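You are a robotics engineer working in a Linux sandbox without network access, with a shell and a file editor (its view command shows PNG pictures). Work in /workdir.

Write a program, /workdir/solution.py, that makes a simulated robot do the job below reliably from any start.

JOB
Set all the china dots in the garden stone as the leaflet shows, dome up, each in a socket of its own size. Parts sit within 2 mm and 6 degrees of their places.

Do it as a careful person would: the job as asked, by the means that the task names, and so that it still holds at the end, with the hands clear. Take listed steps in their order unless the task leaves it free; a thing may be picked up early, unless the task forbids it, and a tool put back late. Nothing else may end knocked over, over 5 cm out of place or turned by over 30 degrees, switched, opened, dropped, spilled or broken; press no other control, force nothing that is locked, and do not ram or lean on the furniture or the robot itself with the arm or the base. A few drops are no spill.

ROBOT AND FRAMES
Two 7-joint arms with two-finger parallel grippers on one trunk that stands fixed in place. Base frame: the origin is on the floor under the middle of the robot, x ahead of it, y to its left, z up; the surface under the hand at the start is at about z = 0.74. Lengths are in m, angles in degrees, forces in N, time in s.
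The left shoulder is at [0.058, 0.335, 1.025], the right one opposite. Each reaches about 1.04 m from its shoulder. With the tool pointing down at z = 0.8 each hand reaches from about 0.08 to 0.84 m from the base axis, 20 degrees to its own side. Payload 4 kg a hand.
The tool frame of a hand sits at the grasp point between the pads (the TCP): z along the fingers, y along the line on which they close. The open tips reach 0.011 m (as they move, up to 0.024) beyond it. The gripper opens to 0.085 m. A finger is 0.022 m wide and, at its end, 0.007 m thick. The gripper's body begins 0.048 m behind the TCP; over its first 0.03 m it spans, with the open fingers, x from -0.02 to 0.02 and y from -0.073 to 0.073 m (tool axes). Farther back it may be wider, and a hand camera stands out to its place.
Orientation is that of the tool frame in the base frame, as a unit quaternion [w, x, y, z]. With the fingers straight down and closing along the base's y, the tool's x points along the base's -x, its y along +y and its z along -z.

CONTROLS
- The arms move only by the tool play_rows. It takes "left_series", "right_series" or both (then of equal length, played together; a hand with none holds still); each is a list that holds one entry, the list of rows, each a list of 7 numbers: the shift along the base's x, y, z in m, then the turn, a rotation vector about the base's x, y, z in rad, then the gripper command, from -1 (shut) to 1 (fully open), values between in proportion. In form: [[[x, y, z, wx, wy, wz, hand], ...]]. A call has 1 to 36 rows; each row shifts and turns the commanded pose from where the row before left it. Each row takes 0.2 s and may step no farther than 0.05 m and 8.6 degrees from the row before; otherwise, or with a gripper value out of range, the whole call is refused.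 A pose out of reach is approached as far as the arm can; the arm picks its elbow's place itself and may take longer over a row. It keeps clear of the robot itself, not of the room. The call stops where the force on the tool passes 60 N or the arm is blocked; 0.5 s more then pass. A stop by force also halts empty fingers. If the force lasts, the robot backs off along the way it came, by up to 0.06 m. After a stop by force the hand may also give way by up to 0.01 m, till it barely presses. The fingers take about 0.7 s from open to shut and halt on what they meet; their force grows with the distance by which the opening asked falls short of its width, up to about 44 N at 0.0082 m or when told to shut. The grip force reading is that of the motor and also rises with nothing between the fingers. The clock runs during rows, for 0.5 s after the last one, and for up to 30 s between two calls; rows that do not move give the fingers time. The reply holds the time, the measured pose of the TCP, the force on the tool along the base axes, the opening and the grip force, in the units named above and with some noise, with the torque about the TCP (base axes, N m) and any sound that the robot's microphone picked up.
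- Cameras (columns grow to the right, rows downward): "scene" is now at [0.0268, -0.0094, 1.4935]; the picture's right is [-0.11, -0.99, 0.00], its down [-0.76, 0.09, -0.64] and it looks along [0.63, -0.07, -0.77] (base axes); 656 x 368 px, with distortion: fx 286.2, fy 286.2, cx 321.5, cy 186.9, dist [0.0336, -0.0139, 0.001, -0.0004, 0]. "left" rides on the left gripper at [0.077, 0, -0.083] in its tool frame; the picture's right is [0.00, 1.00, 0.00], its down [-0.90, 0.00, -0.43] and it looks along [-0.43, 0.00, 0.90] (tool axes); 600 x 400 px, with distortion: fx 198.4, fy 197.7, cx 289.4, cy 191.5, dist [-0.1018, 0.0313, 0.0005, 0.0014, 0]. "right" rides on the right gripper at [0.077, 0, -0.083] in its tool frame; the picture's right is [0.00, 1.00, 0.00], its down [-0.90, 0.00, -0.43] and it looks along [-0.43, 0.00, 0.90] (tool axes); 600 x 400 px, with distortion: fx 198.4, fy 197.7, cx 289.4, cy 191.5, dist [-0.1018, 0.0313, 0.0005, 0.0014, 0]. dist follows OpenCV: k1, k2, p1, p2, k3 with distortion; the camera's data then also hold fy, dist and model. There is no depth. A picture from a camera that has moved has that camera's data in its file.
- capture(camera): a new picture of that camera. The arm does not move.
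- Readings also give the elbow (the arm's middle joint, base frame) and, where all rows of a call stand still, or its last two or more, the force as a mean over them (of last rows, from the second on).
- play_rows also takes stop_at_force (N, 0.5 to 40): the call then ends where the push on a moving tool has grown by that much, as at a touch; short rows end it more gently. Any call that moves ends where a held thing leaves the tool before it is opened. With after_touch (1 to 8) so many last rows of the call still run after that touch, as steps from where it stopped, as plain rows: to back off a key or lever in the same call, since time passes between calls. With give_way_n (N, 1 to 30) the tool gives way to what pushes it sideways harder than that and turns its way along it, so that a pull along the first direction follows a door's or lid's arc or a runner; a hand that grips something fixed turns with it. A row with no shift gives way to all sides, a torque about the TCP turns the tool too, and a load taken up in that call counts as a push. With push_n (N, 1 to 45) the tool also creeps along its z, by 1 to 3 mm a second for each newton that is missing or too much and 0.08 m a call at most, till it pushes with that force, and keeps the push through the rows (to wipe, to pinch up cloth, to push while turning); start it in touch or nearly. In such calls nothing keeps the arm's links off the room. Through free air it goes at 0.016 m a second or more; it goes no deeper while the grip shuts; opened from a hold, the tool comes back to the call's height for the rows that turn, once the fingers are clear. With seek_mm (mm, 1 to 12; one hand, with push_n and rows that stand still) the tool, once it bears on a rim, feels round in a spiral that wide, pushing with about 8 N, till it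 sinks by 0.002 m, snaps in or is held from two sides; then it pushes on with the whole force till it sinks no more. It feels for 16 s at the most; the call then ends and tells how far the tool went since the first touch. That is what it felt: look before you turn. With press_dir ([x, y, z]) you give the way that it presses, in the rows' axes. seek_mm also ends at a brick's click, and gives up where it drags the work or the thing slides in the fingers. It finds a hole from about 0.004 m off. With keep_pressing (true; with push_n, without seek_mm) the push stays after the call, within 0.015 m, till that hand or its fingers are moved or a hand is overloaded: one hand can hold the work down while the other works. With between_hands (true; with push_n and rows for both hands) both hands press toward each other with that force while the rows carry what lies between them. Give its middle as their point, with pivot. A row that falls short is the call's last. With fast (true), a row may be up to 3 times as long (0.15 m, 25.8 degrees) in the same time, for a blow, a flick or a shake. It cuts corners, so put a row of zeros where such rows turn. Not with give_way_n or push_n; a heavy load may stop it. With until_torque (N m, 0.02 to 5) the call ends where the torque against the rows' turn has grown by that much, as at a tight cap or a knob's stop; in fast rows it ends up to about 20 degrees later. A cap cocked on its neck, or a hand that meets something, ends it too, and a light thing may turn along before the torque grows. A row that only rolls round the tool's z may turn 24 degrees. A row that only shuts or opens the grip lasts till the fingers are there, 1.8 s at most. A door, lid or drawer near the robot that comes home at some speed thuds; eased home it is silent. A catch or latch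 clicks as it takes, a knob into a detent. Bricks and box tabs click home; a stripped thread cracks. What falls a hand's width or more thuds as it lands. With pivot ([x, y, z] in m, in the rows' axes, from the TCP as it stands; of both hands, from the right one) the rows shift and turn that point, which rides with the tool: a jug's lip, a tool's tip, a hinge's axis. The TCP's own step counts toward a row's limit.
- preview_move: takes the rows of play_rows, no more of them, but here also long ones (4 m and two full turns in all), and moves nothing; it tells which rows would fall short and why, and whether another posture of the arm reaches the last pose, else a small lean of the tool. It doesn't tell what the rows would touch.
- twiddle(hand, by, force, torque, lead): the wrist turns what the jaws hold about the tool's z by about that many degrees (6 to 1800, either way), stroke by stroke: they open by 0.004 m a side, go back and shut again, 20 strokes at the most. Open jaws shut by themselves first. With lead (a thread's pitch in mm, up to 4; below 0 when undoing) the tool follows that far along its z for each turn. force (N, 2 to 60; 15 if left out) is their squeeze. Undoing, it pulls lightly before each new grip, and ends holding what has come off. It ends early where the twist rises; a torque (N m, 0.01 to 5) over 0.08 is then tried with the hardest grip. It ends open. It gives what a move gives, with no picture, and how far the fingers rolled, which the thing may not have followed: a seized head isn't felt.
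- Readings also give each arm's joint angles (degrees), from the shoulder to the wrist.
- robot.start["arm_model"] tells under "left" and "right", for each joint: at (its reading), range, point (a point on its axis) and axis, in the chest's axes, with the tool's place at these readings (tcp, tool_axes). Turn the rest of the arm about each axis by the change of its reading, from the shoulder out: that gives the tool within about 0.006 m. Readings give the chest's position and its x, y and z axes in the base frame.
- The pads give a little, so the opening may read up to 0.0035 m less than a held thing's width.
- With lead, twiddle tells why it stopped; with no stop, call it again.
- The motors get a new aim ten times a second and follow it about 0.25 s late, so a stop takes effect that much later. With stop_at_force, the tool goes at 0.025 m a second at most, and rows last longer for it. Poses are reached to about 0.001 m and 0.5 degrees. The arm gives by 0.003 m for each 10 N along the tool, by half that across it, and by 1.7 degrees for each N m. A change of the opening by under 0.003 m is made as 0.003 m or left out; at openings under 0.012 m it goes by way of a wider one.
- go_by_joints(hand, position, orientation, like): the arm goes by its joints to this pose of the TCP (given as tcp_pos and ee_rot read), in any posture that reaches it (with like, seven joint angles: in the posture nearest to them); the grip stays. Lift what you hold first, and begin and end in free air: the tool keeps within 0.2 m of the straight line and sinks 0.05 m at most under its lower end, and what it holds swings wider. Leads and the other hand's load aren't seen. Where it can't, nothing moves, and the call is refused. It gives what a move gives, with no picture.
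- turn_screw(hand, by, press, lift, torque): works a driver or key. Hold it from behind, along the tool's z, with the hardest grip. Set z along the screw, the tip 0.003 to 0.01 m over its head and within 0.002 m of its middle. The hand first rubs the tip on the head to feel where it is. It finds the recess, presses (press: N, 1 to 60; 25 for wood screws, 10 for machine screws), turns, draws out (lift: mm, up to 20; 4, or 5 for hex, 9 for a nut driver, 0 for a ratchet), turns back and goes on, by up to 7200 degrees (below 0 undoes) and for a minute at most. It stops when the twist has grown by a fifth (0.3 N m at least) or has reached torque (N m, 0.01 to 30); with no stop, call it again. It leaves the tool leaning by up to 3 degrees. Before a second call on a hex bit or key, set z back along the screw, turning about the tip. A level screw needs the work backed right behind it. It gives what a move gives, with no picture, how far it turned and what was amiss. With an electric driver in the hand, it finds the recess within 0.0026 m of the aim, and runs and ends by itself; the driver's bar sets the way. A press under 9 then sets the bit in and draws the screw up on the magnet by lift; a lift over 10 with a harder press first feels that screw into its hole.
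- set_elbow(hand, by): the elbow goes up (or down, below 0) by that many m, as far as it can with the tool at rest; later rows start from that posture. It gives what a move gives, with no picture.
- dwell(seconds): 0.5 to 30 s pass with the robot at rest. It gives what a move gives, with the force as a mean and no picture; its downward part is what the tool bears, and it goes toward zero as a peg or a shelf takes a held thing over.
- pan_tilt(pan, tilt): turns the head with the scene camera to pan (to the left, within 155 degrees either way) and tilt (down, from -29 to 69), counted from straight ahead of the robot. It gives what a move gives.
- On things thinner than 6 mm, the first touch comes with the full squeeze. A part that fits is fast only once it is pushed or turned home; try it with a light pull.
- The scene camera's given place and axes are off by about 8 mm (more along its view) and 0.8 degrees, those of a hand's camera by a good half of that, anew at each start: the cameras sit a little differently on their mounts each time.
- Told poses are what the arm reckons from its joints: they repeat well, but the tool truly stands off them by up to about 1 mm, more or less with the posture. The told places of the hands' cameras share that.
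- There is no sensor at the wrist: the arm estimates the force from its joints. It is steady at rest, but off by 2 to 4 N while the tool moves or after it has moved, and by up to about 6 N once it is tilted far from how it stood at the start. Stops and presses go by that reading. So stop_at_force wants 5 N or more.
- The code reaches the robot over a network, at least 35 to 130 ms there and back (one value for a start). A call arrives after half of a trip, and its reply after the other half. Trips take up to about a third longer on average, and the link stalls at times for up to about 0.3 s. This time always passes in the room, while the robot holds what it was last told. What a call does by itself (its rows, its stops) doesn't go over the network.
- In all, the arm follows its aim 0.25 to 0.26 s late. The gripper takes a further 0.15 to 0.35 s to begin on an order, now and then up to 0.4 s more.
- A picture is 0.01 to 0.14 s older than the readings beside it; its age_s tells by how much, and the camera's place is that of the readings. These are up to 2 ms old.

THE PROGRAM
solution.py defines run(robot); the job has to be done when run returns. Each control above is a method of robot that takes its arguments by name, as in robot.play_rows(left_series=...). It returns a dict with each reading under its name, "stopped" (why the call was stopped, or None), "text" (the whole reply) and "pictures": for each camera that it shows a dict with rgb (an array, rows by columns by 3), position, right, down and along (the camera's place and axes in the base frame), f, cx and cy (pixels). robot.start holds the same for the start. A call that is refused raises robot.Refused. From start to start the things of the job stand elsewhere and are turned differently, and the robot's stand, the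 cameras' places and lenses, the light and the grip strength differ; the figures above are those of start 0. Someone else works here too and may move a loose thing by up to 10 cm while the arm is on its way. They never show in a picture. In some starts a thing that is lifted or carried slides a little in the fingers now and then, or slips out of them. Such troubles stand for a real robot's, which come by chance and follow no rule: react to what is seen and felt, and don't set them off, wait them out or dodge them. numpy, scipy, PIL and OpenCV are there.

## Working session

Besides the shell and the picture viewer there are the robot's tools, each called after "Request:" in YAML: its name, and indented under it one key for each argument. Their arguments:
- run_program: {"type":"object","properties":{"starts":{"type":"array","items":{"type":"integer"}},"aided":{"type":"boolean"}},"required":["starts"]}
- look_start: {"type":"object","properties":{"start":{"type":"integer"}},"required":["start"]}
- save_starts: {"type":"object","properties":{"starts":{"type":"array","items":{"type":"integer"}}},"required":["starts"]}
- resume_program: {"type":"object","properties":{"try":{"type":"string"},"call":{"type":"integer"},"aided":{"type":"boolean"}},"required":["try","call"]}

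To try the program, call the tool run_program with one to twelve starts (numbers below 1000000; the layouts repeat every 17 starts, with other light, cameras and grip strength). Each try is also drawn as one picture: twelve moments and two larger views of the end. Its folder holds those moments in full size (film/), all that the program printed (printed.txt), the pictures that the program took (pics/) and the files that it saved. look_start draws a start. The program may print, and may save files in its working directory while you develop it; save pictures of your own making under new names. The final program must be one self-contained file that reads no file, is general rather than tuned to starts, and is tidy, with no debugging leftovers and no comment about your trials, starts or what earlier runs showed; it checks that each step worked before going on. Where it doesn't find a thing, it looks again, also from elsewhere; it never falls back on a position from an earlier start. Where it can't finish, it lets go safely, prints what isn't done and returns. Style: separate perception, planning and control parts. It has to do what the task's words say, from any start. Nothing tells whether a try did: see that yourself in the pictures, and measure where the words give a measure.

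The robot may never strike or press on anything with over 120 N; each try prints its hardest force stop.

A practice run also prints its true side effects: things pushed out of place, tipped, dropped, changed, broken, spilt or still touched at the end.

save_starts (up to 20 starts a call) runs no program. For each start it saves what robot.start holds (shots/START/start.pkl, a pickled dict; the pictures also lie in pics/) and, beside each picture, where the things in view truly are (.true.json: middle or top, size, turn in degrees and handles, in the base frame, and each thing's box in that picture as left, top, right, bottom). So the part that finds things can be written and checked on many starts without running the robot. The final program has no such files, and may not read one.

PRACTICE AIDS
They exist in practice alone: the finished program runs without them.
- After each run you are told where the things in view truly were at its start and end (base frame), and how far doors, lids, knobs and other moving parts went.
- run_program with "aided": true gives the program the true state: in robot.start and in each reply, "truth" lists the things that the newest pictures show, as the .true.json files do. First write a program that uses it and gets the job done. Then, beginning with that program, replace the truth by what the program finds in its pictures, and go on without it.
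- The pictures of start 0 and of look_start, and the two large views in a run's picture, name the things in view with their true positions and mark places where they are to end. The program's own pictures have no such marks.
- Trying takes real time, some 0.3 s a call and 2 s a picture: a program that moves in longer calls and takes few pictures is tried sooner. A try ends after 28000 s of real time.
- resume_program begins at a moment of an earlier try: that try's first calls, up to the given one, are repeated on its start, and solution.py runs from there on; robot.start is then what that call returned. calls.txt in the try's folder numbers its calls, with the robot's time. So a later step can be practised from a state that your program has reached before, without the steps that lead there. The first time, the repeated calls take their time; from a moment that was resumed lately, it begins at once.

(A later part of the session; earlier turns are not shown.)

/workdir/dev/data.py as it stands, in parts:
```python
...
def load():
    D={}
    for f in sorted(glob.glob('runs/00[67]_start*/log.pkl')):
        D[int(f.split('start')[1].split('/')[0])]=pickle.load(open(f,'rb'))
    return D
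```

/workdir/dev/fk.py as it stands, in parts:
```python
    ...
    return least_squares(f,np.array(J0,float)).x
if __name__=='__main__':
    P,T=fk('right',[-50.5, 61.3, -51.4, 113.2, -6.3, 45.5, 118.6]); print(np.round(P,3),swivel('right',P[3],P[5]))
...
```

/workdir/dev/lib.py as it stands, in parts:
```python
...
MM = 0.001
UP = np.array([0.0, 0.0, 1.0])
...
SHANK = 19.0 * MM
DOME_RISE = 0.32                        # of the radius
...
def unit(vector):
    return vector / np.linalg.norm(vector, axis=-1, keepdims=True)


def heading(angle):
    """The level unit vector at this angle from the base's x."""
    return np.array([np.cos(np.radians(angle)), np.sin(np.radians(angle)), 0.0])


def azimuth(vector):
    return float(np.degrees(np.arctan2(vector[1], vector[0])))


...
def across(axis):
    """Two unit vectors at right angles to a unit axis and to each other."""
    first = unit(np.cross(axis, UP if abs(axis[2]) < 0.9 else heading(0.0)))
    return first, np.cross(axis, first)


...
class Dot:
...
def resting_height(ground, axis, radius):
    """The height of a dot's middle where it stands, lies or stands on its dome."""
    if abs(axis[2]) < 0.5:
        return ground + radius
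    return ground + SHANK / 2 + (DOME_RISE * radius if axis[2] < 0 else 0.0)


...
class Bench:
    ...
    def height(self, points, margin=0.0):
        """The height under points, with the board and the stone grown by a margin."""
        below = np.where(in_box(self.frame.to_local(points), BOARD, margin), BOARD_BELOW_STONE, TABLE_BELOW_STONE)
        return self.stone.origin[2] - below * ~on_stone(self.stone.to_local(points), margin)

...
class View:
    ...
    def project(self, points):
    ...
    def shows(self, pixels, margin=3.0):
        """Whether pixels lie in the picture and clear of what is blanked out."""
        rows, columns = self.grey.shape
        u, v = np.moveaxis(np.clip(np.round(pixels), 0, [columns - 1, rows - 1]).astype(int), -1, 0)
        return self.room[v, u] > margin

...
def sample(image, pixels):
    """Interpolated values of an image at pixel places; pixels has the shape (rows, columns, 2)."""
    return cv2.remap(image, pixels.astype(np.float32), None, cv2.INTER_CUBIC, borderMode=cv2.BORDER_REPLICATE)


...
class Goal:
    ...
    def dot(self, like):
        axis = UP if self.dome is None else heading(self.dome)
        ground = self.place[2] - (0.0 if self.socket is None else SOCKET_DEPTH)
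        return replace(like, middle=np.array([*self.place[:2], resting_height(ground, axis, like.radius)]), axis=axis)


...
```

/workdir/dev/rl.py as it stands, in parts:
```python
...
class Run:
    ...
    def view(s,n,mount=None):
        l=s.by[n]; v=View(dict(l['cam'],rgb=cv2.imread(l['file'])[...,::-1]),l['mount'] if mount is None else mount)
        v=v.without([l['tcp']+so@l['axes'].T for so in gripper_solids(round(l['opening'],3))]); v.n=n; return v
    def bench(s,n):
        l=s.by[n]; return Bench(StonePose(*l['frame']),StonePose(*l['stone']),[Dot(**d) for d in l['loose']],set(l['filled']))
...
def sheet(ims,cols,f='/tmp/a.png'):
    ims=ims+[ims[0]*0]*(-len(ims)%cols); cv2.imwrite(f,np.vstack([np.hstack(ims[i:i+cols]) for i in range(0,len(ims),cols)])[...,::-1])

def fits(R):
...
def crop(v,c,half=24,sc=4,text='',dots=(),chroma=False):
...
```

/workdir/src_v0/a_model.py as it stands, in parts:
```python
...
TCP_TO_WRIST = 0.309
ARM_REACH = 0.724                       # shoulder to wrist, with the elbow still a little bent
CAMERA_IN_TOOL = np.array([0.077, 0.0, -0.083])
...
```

```bash
cd /workdir && for s in 36 37 41 44 47; do echo "--- $s"; grep -B2 "MOVE FAILED" runs/012_start$s/trace.txt | grep -v "^--\|measured" | cut -c1-230; done; grep -B3 "MOVE FAILED" runs/010_start17/trace.txt | cut -c1-200;  grep -h "preview:" runs/01[02]_*/trace.txt | cut -c1-200 | sed 's/^\[[0-9]*\] *//' | sed 's/row [0-9, ]*//g; s/[0-9.]* m and [0-9.]* deg//' | sort | uniq -c | sort -rn | head
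```

```text
--- 36
[136]   SETBACK no way
[137]   plan left pick [543.0, -323.0, 772.0] yaw 91 lean -55 put [547.0, 198.0, 775.0] yaw 179 lean 35 socket None cost 7.8
[138]   MOVE FAILED left [534.0, -337.0, 885.0] yaw -39 lean 30 at [545.0, -314.0, 884.0] yaw -38 lean 31 [68.5, 59.2, 34.6, 54.2, 147.0, -42.6, -1.0]
[139]   preview: left hand would fall short: row 2, 3 (row 2: the arm would meet the other arm; short by 0.169 m and 31.0 degrees; another posture of the arm reaches the last pose)
[140]   preview: left hand would fall short: row 2, 3 (row 2: the arm would meet the other arm; short by 0.169 m and 31.0 degrees; another posture of the arm reaches the last pose)
[141]   MOVE FAILED left [470.0, 350.0, 980.0] yaw 30 lean 0 at [459.0, 337.0, 982.0] yaw 29 lean -3 [42.3, 26.9, 62.1, 98.0, 157.8, -73.2, -4.3]
--- 37
[72]   plan left pick [398.0, -289.0, 768.0] yaw -8 lean 35 put [413.0, 225.0, 765.0] yaw 90 lean -55 socket None cost 4.5
[75]   MOVE FAILED left [398.0, -289.0, 835.0] yaw -8 lean 35 at [429.0, -224.0, 834.0] yaw 67 lean 3 [54.1, 62.5, -10.8, 42.5, 12.4, 77.7, 50.9]
[246]   plan right pick [398.0, 287.0, 768.0] yaw 8 lean 35 put [360.0, -210.0, 764.0] yaw -69 lean -55 socket None cost 6.8
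[249]   MOVE FAILED right [398.0, 287.0, 835.0] yaw 8 lean 35 at [428.0, 222.0, 834.0] yaw -66 lean 4 [54.4, 62.6, -10.5, 42.3, 12.6, 78.3, 52.0]
[327] LABEL socket-inverted 4 317 327 s4 [545.6, -146.4, 778.6] tilt 0 az 0
[330]   plan left pick [503.0, -356.0, 777.0] yaw -47 lean 35 put [432.0, 208.0, 765.0] yaw -5 lean -55 socket None cost 9.2
[331]   MOVE FAILED left [486.0, -325.0, 835.0] yaw 123 lean -15 at [486.0, -286.0, 842.0] yaw 119 lean -18 [53.3, 59.0, -1.5, 50.5, -2.3, 53.1, 8.6]
[331]   SETBACK the hand didn't get where it was to go
[332]   MOVE FAILED left [470.0, 350.0, 980.0] yaw 30 lean 0 at [468.0, 345.0, 979.0] yaw 30 lean 3 [-47.1, 29.7, -67.6, 100.4, 31.8, 67.5, 121.1]
--- 41
[178]   felt True foot [462.7, 128.0, 738.9] F [1.2, 1.5, 0.7] open 20.4
[181]   plan left pick [513.0, -302.0, 773.0] yaw 126 lean -55 put [557.0, 312.0, 776.0] yaw 192 lean 35 socket None cost 6.6
[182]   MOVE FAILED left [520.0, -306.0, 834.0] yaw 111 lean -15 at [542.0, -278.0, 843.0] yaw 108 lean -19 [40.9, 66.4, -30.5, 40.1, 26.2, 59.9, 12.8]
[182]   SETBACK the hand didn't get where it was to go
[183]   plan left pick [424.0, -99.0, 764.0] yaw 146 lean -55 put [558.0, 312.0, 776.0] yaw 192 lean 35 socket None cost 7.3
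[184]   MOVE FAILED left [434.0, -74.0, 834.0] yaw 101 lean 0 at [411.0, -86.0, 825.0] yaw 100 lean 4 [33.4, 51.7, -32.0, 76.3, 27.3, 64.2, 11.0]
--- 44
[233]   grip 14.8 20.8 J [-28.8, 69.5, -68.3, 128.8, 121.8, 73.7, 62.2] elbow [399.0, -527.0, 1177.0]
[235]   MOVE FAILED right [431.0, -179.0, 834.0] yaw -65 lean -55 at [431.0, -179.0, 834.0] yaw -64 lean -46 [-45.2, 84.1, -85.1, 100.2, 41.2, 65.7, 73.4]
[240]   plan None
[241]   MOVE FAILED right [499.0, -433.0, 834.0] yaw -38 lean 0 at [478.0, -355.0, 833.0] yaw -46 lean -14 [-48.4, 70.0, -82.9, 96.3, 56.4, 81.3, 91.5]
--- 47
[185]   felt True foot [493.4, -212.2, 748.9] F [0.3, 1.7, 1.1] open 21.1
[190]   plan left pick [472.0, -336.0, 774.0] yaw 117 lean -55 put [549.0, 271.0, 777.0] yaw 187 lean 35 socket None cost 7.0
[191]   MOVE FAILED left [473.0, -342.0, 835.0] yaw 122 lean -15 at [477.0, -287.0, 846.0] yaw 115 lean -17 [53.2, 58.4, -2.6, 51.0, -2.1, 53.8, 11.4]
[191]   SETBACK the hand didn't get where it was to go
[191]   plan None
[192]   MOVE FAILED left [470.0, 350.0, 980.0] yaw 30 lean 0 at [466.0, 346.0, 980.0] yaw 29 lean 3 [-25.6, 17.6, -30.9, 101.5, 11.8, 60.5, 141.4]
[313] == advance s1 [514.2, -230.6, 751.2] tilt 90 az 178 clock 467.4
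[316]   plan left pick [499.0, -230.0, 769.0] yaw -2 lean 35 put [472.0, 227.0, 766.0] yaw 98 lean -55 socket None cost 5.4
[318]   measured s1 [510.3, -231.3, 749.7] tilt 90 az 176 0.15 surplus [0, 0, 0, 0, 0]
[319]   MOVE FAILED left [499.0, -230.0, 834.0] yaw -2 lean 35 at [513.0, -182.0, 835.0] yaw 53 lean 13 [52.3, 67.9, -6.4, 31.0, 17.9, 85.3, 70.1]
      6 preview: left hand would fall short: (: the arm would meet the other arm; short by rees; another posture of the arm reaches the last pose)
```

```bash
cd /workdir && head -c 1500 runs/012_start44/calls.txt; sed -n '/^\[22[0-9]\]/p;/^\[23[0-5]\]/p' runs/012_start44/trace.txt | cut -c1-220; python3 - <<'E'
import pickle
S=pickle.load(open('shots/0/start.pkl','rb')); print(S['arm_model']['right']); print(S['arm_model']['left']['range'])
E
```

```text
1 2.3 s go_by_joints
2 6.0 s go_by_joints
3 9.7 s play_rows
4 9.8 s capture
5 11.5 s play_rows
6 11.8 s capture
7 14.9 s play_rows
8 14.9 s capture
9 18.3 s play_rows
10 18.3 s capture
11 22.0 s play_rows
12 22.0 s capture
13 26.8 s play_rows
14 26.9 s capture
15 28.9 s play_rows
16 29.0 s capture
17 31.3 s play_rows
18 31.4 s capture
19 33.4 s play_rows
20 33.4 s capture
21 36.1 s play_rows
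22 36.2 s capture
23 40.5 s play_rows
24 41.8 s go_by_joints
25 44.5 s play_rows
26 44.5 s capture
27 46.3 s play_rows
28 46.4 s capture
29 48.6 s play_rows
30 48.6 s capture
31 51.8 s play_rows
32 51.9 s capture
33 55.5 s play_rows
34 55.5 s capture
35 60.4 s play_rows
36 60.4 s capture
37 62.5 s play_rows
38 62.6 s capture
39 64.9 s play_rows
40 65.0 s capture
41 66.9 s play_rows
42 67.0 s capture
43 69.7 s play_rows
44 69.8 s capture
45 71.2 s preview_move
46 74.4 s play_rows
47 74.5 s capture
48 81.7 s play_rows
49 81.8 s capture
50 82.0 s preview_move
51 83.0 s play_rows
52 87.8 s play_rows
53 88.9 s play_rows
54 90.5 s play_rows
55 95.7 s play_rows
56 95.7 s capture
57 101.3 s play_rows
58 102.7 s play_rows
59 104.1 s play_rows
60 109.7 s play_rows
61 109.7 s capture
62 112.9 s play_rows
63 113.0 s capture
64 116.3 s play_rows
65 116.4 s capture
66 121.6 s play_rows
67 121.7 s capture
68 125.0 s play_rows
69 125.1 s capture
70 125.3 s preview_move
71 128.7 s play_rows
72 128.8 s capture
73 133.0 s play_rows
74 133.1 s capture
75 133.3 s preview_move
76 138.4 s play_rows
77 143.0 s p[224] LABEL lying 214 224 s3 [563.0, -281.2, 755.3] tilt 90 az -9
[225]   plan right pick [548.0, -279.0, 776.0] yaw -9 lean 35 put [432.0, -180.0, 763.0] yaw -65 lean -55 socket None cost 6.8
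[227]   measured s3 [563.7, -281.3, 755.4] tilt 90 az 172 0.15 surplus [0, 0, -1, -1, 2]
[229]   fit s3 [563.8, -281.3, 755.9] tilt 90 az -8 [0.69 0.76]
[230]   plan right pick [549.0, -279.0, 775.0] yaw -8 lean 35 put [431.0, -179.0, 763.0] yaw -65 lean -55 socket None cost 6.3
[232]   felt False  F [1.1, 0.2, 1.0] open 23.9
[233]   grip 14.8 20.8 J [-28.8, 69.5, -68.3, 128.8, 121.8, 73.7, 62.2] elbow [399.0, -527.0, 1177.0]
[235]   STOPPED play_rows stopped in row 21 (right hand): the arm was blocked; the commanded pose is now the measured one
[235]   MOVE FAILED right [431.0, -179.0, 834.0] yaw -65 lean -55 at [431.0, -179.0, 834.0] yaw -64 lean -46 [-45.2, 84.1, -85.1, 100.2, 41.2, 65.7, 73.4]
[235]   SETBACK the hand didn't get where it was to go
{'at': [-33.59, 28.77, -68.78, 83.04, 26.66, 86.23, 145.49], 'range': [[-175.0, 175.0], [-126.0, 126.0], [-175.0, 175.0], [2.0, 145.0], [-175.0, 175.0], [-117.0, 117.0], [-175.0, 175.0]], 'point': [[0.06, -0.33, -0.1284], [0.057, -0.3345, 0.0], [0.1378, -0.3958, 0.1844], [0.2191, -0.447, 0.3717], [0.3876, -0.3246, 0.3606], [0.4747, -0.2647, 0.3536], [0.4743, -0.2645, 0.1861]], 'axis': [[0.0, 0.0, 1.0], [0.5533, 0.833, 0.0], [-0.4009, 0.2663, -0.8766], [-0.4804, 0.7536, 0.4487], [-0.8229, -0.5643, 0.0667], [-0.5655, 0.8248, 0.0011], [0.0014, -0.0003, 1.0]], 'slides': [False, False, False, False, False, False, False], 'tcp': [0.4741, -0.2644, 0.0441], 'tool_axes': [[-1.0, 0.0013, 0.0014], [0.0013, 1.0, 0.0003], [-0.0014, 0.0003, -1.0]]}
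[[-175.0, 175.0], [-126.0, 126.0], [-175.0, 175.0], [2.0, 145.0], [-175.0, 175.0], [-117.0, 117.0], [-175.0, 175.0]]
```

```bash
cd /workdir && cat >> dev/rl.py <<'E'

def labels(R):
    import re
    out=[]
    for l in open(R.dir+'/trace.txt'):
        m=re.match(r'\[\d+\] LABEL (\S+)( \d+)? (\d+) (\d+) s(\d) \[(.*?)\] tilt (\d+) az (-?\d+)',l)
        if m:
            t,a=np.radians(float(m[7])),float(m[8]); ns=[n for n in R.by if int(m[3])<n<=int(m[4])]
            out.append((m[1],ns,Dot(np.array(eval(m[6]))*MM,heading(a)*np.sin(t)+UP*np.cos(t),int(m[5]))))
    return out
E
cat > /tmp/q.py <<'E'
import sys; sys.path.insert(0,'/workdir/dev')
from rl import *
ims=[]
for s in (36,37,41,44,47):
    R=Run(f'012_start{s}')
    for k,ns,d in labels(R):
        if k!='lying':
            for n in (ns[:1]+ns[-2:]): ims.append(crop(R.view(n),d.middle,text=f'{s}/{n} {k[:3]} s{d.size}'))
print(len(ims)); sheet(ims[:54],9)
E
python3 /tmp/q.py
```

```text
48
```

View /tmp/a.png

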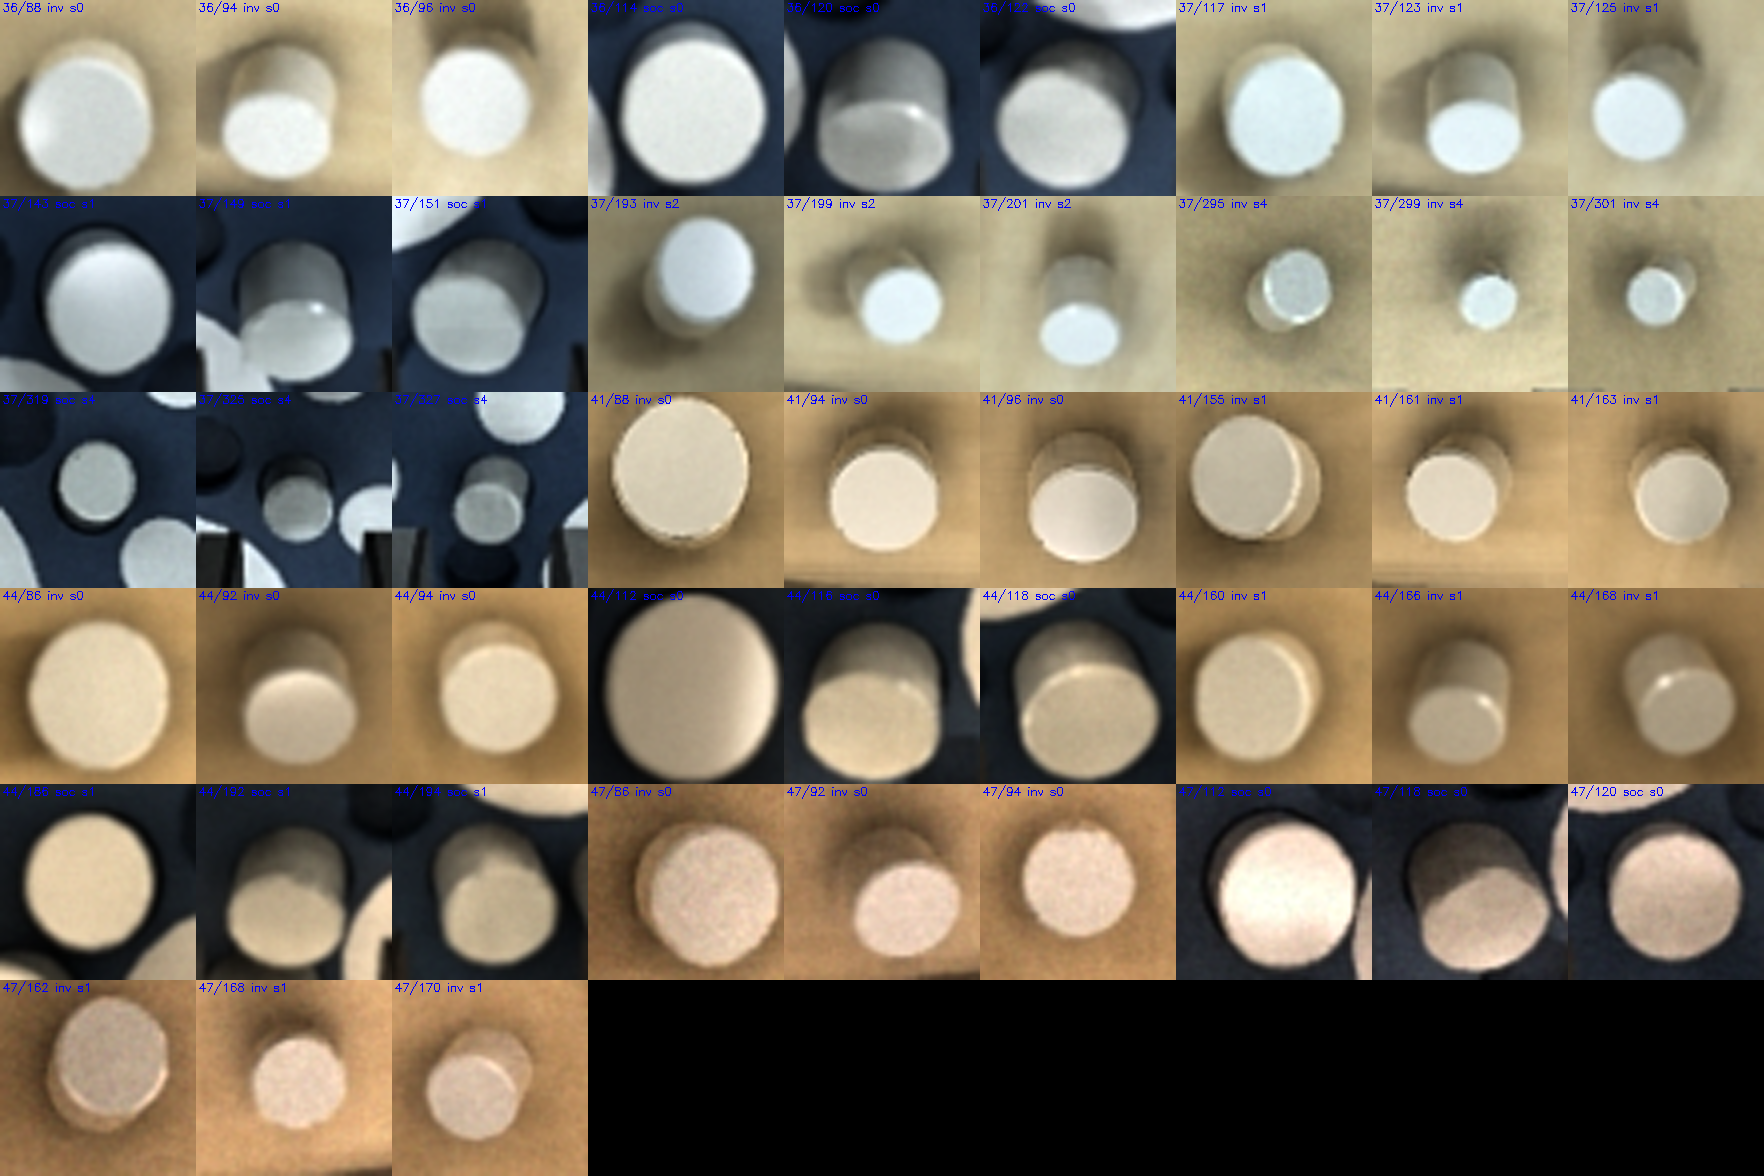

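```bash
cd /workdir && cat > dev/photo.py <<'E'
import sys; sys.path.insert(0,'/workdir/dev')
from rl import *
P=dict(shoulder=(0.35,0.9),soft=1.05,chroma=2.0,tol=0.035,bg=2.5,prior=1.0,rise=DOME_RISE,taper=0.0,chamfer=1.0)
def outline(dot, r):
    low, top, rise = dot.sunk - SHANK / 2, SHANK / 2, P['rise'] * r
    ch=P['chamfer']*MM; tp=P['taper']*MM
    return np.array([(low - 0.02 * MM, 0.0), (low, r - tp- ch), (low + ch, r-tp), (top, r),
                     (top + P['shoulder'][0] * rise, P['shoulder'][1] * r), (top + rise, 0.0)])

class Patch:
    """The part of a view round a dot, to be compared with drawings of the dot."""
    SHADING_SPREAD = np.array([10.0, 0.5, 0.2, 0.2, 0.3, 0.15, 0.15, 0.2])
    def __init__(self, view, place, fine):
        self.view = view
        centre = view.project(place)
        scale = np.linalg.norm(view.project(place + MM * np.array(across(unit(place - view.origin)))) - centre, axis=1).max()
        self.half = half = round(24 * scale)
        self.pixels = np.round(centre) + np.stack(np.meshgrid(*[np.arange(-half, half + 1.0)] * 2), axis=-1)
        self.seen = view.shows(self.pixels, 1.5).astype(np.float32)[..., None]
        rgb = cv2.GaussianBlur(sample(view.rgb, self.pixels), (0, 0), 0.7 if fine else 1.5)
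        yellow, blue = rgb[..., :2].mean(axis=2), rgb[..., 2]
        bright = np.percentile(yellow, 97)
        self.image = np.dstack([yellow, P['chroma'] * (blue - np.median(blue / (yellow + 1)) * yellow)]) / bright
        self.rays = view.rays(self.pixels).astype(np.float32)
        self.over = 2 if fine else 1
        self.rays = cv2.resize(self.rays, None, fx=self.over, fy=self.over)
        self.softness, self.ground_blur = (P['soft'], P['bg']) if fine else (1.7, 6.0)
        self.tolerance = P['tol'] if fine else 0.1

    def draw(self, dot, radius):
        frame = np.column_stack([*across(dot.axis), dot.axis])
        eye = (self.view.origin - dot.middle) @ frame
        near = self.rays @ unit(dot.middle - self.view.origin).astype(np.float32) > 1 - 0.5 * ((radius + 7 * MM) / np.linalg.norm(eye)) ** 2
        rays = self.rays[near] @ frame
        heights, radii = outline(dot, radius).T
        flare = np.diff(radii ** 2) / np.diff(heights)
        a = rays[:, 0] ** 2 + rays[:, 1] ** 2 + 1e-9
        b = rays[:, :2] @ eye[:2] - np.outer(flare / 2, rays[:, 2])
        c = eye[:2] @ eye[:2] - radii[:-1] ** 2 - flare * (eye[2] - heights[:-1])
        root = np.sqrt(np.maximum(b * b - np.outer(c, a), 0.0))
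        enter, leave = (-b - root) / a, (-b + root) / a
        hit = enter.max(axis=0) < leave.min(axis=0)
        points = eye + rays[hit] * enter.max(axis=0)[hit, None]
        x, y, z = frame @ unit(np.column_stack([2 * points[:, :2], -flare[enter[:, hit].argmax(axis=0)]])).T
        up = points @ frame[2] / SHANK
        near[near] = hit
        layers = np.zeros((*near.shape, 8), np.float32)
        layers[near] = np.column_stack([np.ones(len(z)), 1 - z, x, y, z * (1 - z), x * z, y * z, up * (1 - z)])
        return layers

    def soften(self, layers):
        return cv2.GaussianBlur(cv2.resize(layers, self.seen.shape[:2], interpolation=cv2.INTER_AREA), (0, 0), self.softness)

    def compare(self, dot, radius, nudged=()):
        """(cost, misses, slopes) """
        layers = self.soften(self.draw(dot, radius))
        bare = 1 - layers[..., :1]
        weight = self.seen
        spread = self.SHADING_SPREAD * P['prior']
        def ground(images):
            blur = lambda im: cv2.GaussianBlur(im, (0, 0), self.ground_blur).reshape(im.shape)
            return blur(weight * bare * images) / (blur(weight * bare * bare) + 1e-3)
        for _ in range(2):
            stack = np.dstack([self.image, layers])
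            grounds = ground(stack)
            rest = (stack - bare * grounds).reshape(-1, 10) / self.tolerance
            w = weight.reshape(-1, 1)
            A = rest[:, 2:]
            shading = np.linalg.solve(A.T @ (A * w) + np.diag(PRI / spread ** 2), A.T @ (rest[:, :2] * w))
            misses = rest[:, :2] - A @ shading
            square = np.sum(misses ** 2, axis=1).reshape(weight.shape)
            weight = self.seen / (1 + square)
        cost = float(np.sum(self.seen * np.log1p(square)) + PRI * np.sum((shading / spread[:, None]) ** 2))
        self.shading, self.misses, self.layers = shading, misses, layers
        if not nudged: return cost
        behind = grounds[..., :2] - grounds[..., 2:] @ shading
        mix = np.column_stack([shading, np.eye(8)[0]]).astype(np.float32)
        change = [self.soften(self.draw(d, r) @ mix) - layers @ mix for d, r in nudged]
        change = np.dstack([ch[..., :2] - ch[..., 2:] * behind for ch in change]).astype(np.float32)
        change = (change - bare * ground(change)).reshape(-1, 2 * len(nudged)) / self.tolerance
        w = weight.reshape(-1, 1)
        change = change - A @ np.linalg.solve(A.T @ (A * w) + np.diag(PRI / spread ** 2), A.T @ (change * w))
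        slopes = change.reshape(-1, len(nudged), 2)
        return cost, np.einsum("pic,pjc->ij", slopes * w[..., None], slopes), np.einsum("pic,pc->i", slopes, misses * w)

    def bare_cost(self):
        return self.compare(Dot(self.view.origin + UP, UP, 0), 0.01)
PRI=10.0
NUDGE = np.array([0.6, 0.6, 0.6, 3.0, 3.0, 0.4])
def refine(patches, dot, radius, rounds, spread, home_z, stiff=30.0):
    first_axis = dot.axis
    sideways, upward = across(first_axis)
    x = np.array([*dot.middle / MM, 0.0, 0.0, radius / MM]); home = x.copy()
    spread = np.array(spread, float); free = np.nonzero(spread)[0]
    def dot_at(y):
        axis = unit(first_axis + np.tan(np.radians(y[3])) * sideways + np.tan(np.radians(y[4])) * upward)
        return replace(dot, middle=y[:3] * MM, axis=axis), y[5] * MM
    prior = stiff * (NUDGE[free] / spread[free]) ** 2
    for _ in range(rounds):
        home[2] = home_z(x[5] * MM) / MM
        if not spread[2]: x[2] = home[2]
        nudged = [dot_at(x + NUDGE * np.eye(6)[i]) for i in free]
        _, H, g = (sum(c) for c in zip(*(p.compare(*dot_at(x), nudged) for p in patches)))
        step = np.linalg.solve(H + np.diag(prior), g - prior * (x - home)[free] / NUDGE[free])
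        x[free] += NUDGE[free] * np.clip(1.3*step, -5, 5)
        x[5] = np.clip(x[5], 5, 14)
        if np.abs(step).max() < 0.15: break
    costs = [p.compare(*dot_at(x)) for p in patches]
    return *dot_at(x), sum(costs) + float(np.sum(prior * ((x - home)[free] / NUDGE[free]) ** 2)), costs
def show(p, dot, r, text=''):
    p.compare(dot, r); n = p.seen.shape[0]
    y = p.image[..., 0]; m = p.misses.reshape(n, n, 2) * p.tolerance
    ims = [np.clip(y, 0, 1.1) / 1.1, np.clip(y - m[..., 0], 0, 1.1) / 1.1, np.clip(.5 + 3 * m[..., 0], 0, 1), np.clip(.5 + 3 * m[..., 1], 0, 1)]
    ims = [cv2.cvtColor(cv2.resize((i * 255).astype(np.uint8), (150, 150), interpolation=cv2.INTER_CUBIC), cv2.COLOR_GRAY2RGB) for i in ims]
    cv2.putText(ims[0], text, (2, 11), 0, .38, (255, 0, 0), 1)
    return np.hstack(ims)
if __name__ == '__main__':
    import time
    ims = []
    for s, ns in ((28, (68, 71)), (28, (47, 49)), (28, (92, 94)), (17, (47, 50)), (22, (444, 446)), (25, (255, 257))):
        R = Run(f'010_start{s}'); d = [f[2] for f in fits(R) if f[0] == ns[1]][0]; b = R.bench(ns[0]); g = float(b.height(d.middle))
        ps = [Patch(R.view(n), d.middle, True) for n in ns]; res = []
        for ax in (d.axis, -d.axis):
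            t = time.time(); sp = [9, 9, .7, 0, 0, 0] if ax[2] > .5 else [9, 9, 1, 20, 20, 0] if ax[2] < -.5 else [9, 9, .7, 20, 0, 0]
            o = refine(ps, replace(d, axis=ax), d.radius, 12, sp, lambda r: resting_height(g, ax, r)); res.append(o)
            print(s, ns, np.round(o[0].middle * 1e3, 1), round(o[0].tilt), round(azimuth(o[0].axis)), round(o[2]), np.round(o[3]), [round(p.bare_cost()) for p in ps], round(time.time() - t, 2))
        o = min(res, key=lambda o: o[2]); ims += [show(p, o[0], o[1], str(n)) for p, n in zip(ps, ns)]; print(np.round(ps[0].shading.T, 2))
    sheet(ims, 2)
E
OMP_NUM_THREADS=1 python3 dev/photo.py
```

```text
28 (68, 71) [633.1 378.1 751.2] 90 91 1988 [ 842. 1111.] [1597, 1485] 0.05
28 (68, 71) [632.9 379.3 751.2] 90 -88 2060 [ 908. 1115.] [1597, 1485] 0.09
[[ 1.   -0.2  -0.06  0.19  0.07  0.01  0.01 -0.17]
 [ 0.44 -0.31 -0.05  0.13 -0.18 -0.05  0.13 -0.04]]
28 (47, 49) [ 717.7 -353.   757.8] 0 0 1676 [896. 780.] [1667, 1599] 0.03
28 (47, 49) [ 717.3 -351.3  760.9] 173 100 3522 [1832. 1670.] [1667, 1599] 0.28
[[ 0.97 -0.36  0.    0.14 -0.19 -0.03  0.1  -0.04]
 [ 0.48 -0.31  0.    0.03 -0.29 -0.04  0.2  -0.05]]
28 (92, 94) [409.4 236.1 749.9] 0 0 1734 [827. 892.] [1666, 1404] 0.03
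28 (92, 94) [410.3 236.9 752.9] 169 39 1406 [723. 668.] [1666, 1404] 0.15
[[ 1.   -0.1  -0.04  0.08  0.05 -0.01  0.01 -0.04]
 [ 0.37 -0.32 -0.07  0.08  0.02  0.02  0.02 -0.03]]
17 (47, 50) [ 641.5 -514.   752.5] 90 88 2272 [1418.  843.] [1923, 1457] 0.04
17 (47, 50) [ 641.4 -513.5  752.1] 90 -92 2010 [1090.  888.] [1923, 1457] 0.05
[[ 1.01 -0.24  0.01  0.03 -0.13  0.04  0.06 -0.07]
 [ 0.38 -0.29 -0.04 -0.01  0.03  0.04  0.03 -0.07]]
22 (444, 446) [482.5 354.  747.9] 90 175 3129 [1434. 1695.] [2210, 2273] 0.05
22 (444, 446) [482.  354.4 747.8] 90 -5 3240 [1467. 1771.] [2210, 2273] 0.06
[[ 1.01 -0.28  0.1   0.11 -0.01 -0.02 -0.06 -0.05]
 [ 0.38 -0.31  0.06  0.11 -0.03 -0.01 -0.02 -0.04]]
25 (255, 257) [429.  183.3 747.2] 90 0 3250 [1245. 1994.] [2010, 2378] 0.04
25 (255, 257) [430.  183.3 747.1] 90 -180 3040 [1166. 1858.] [2010, 2378] 0.07
[[ 1.01 -0.29  0.07 -0.03 -0.08  0.01  0.19 -0.03]
 [ 0.36 -0.24  0.1   0.   -0.1   0.02  0.12 -0.04]]
```

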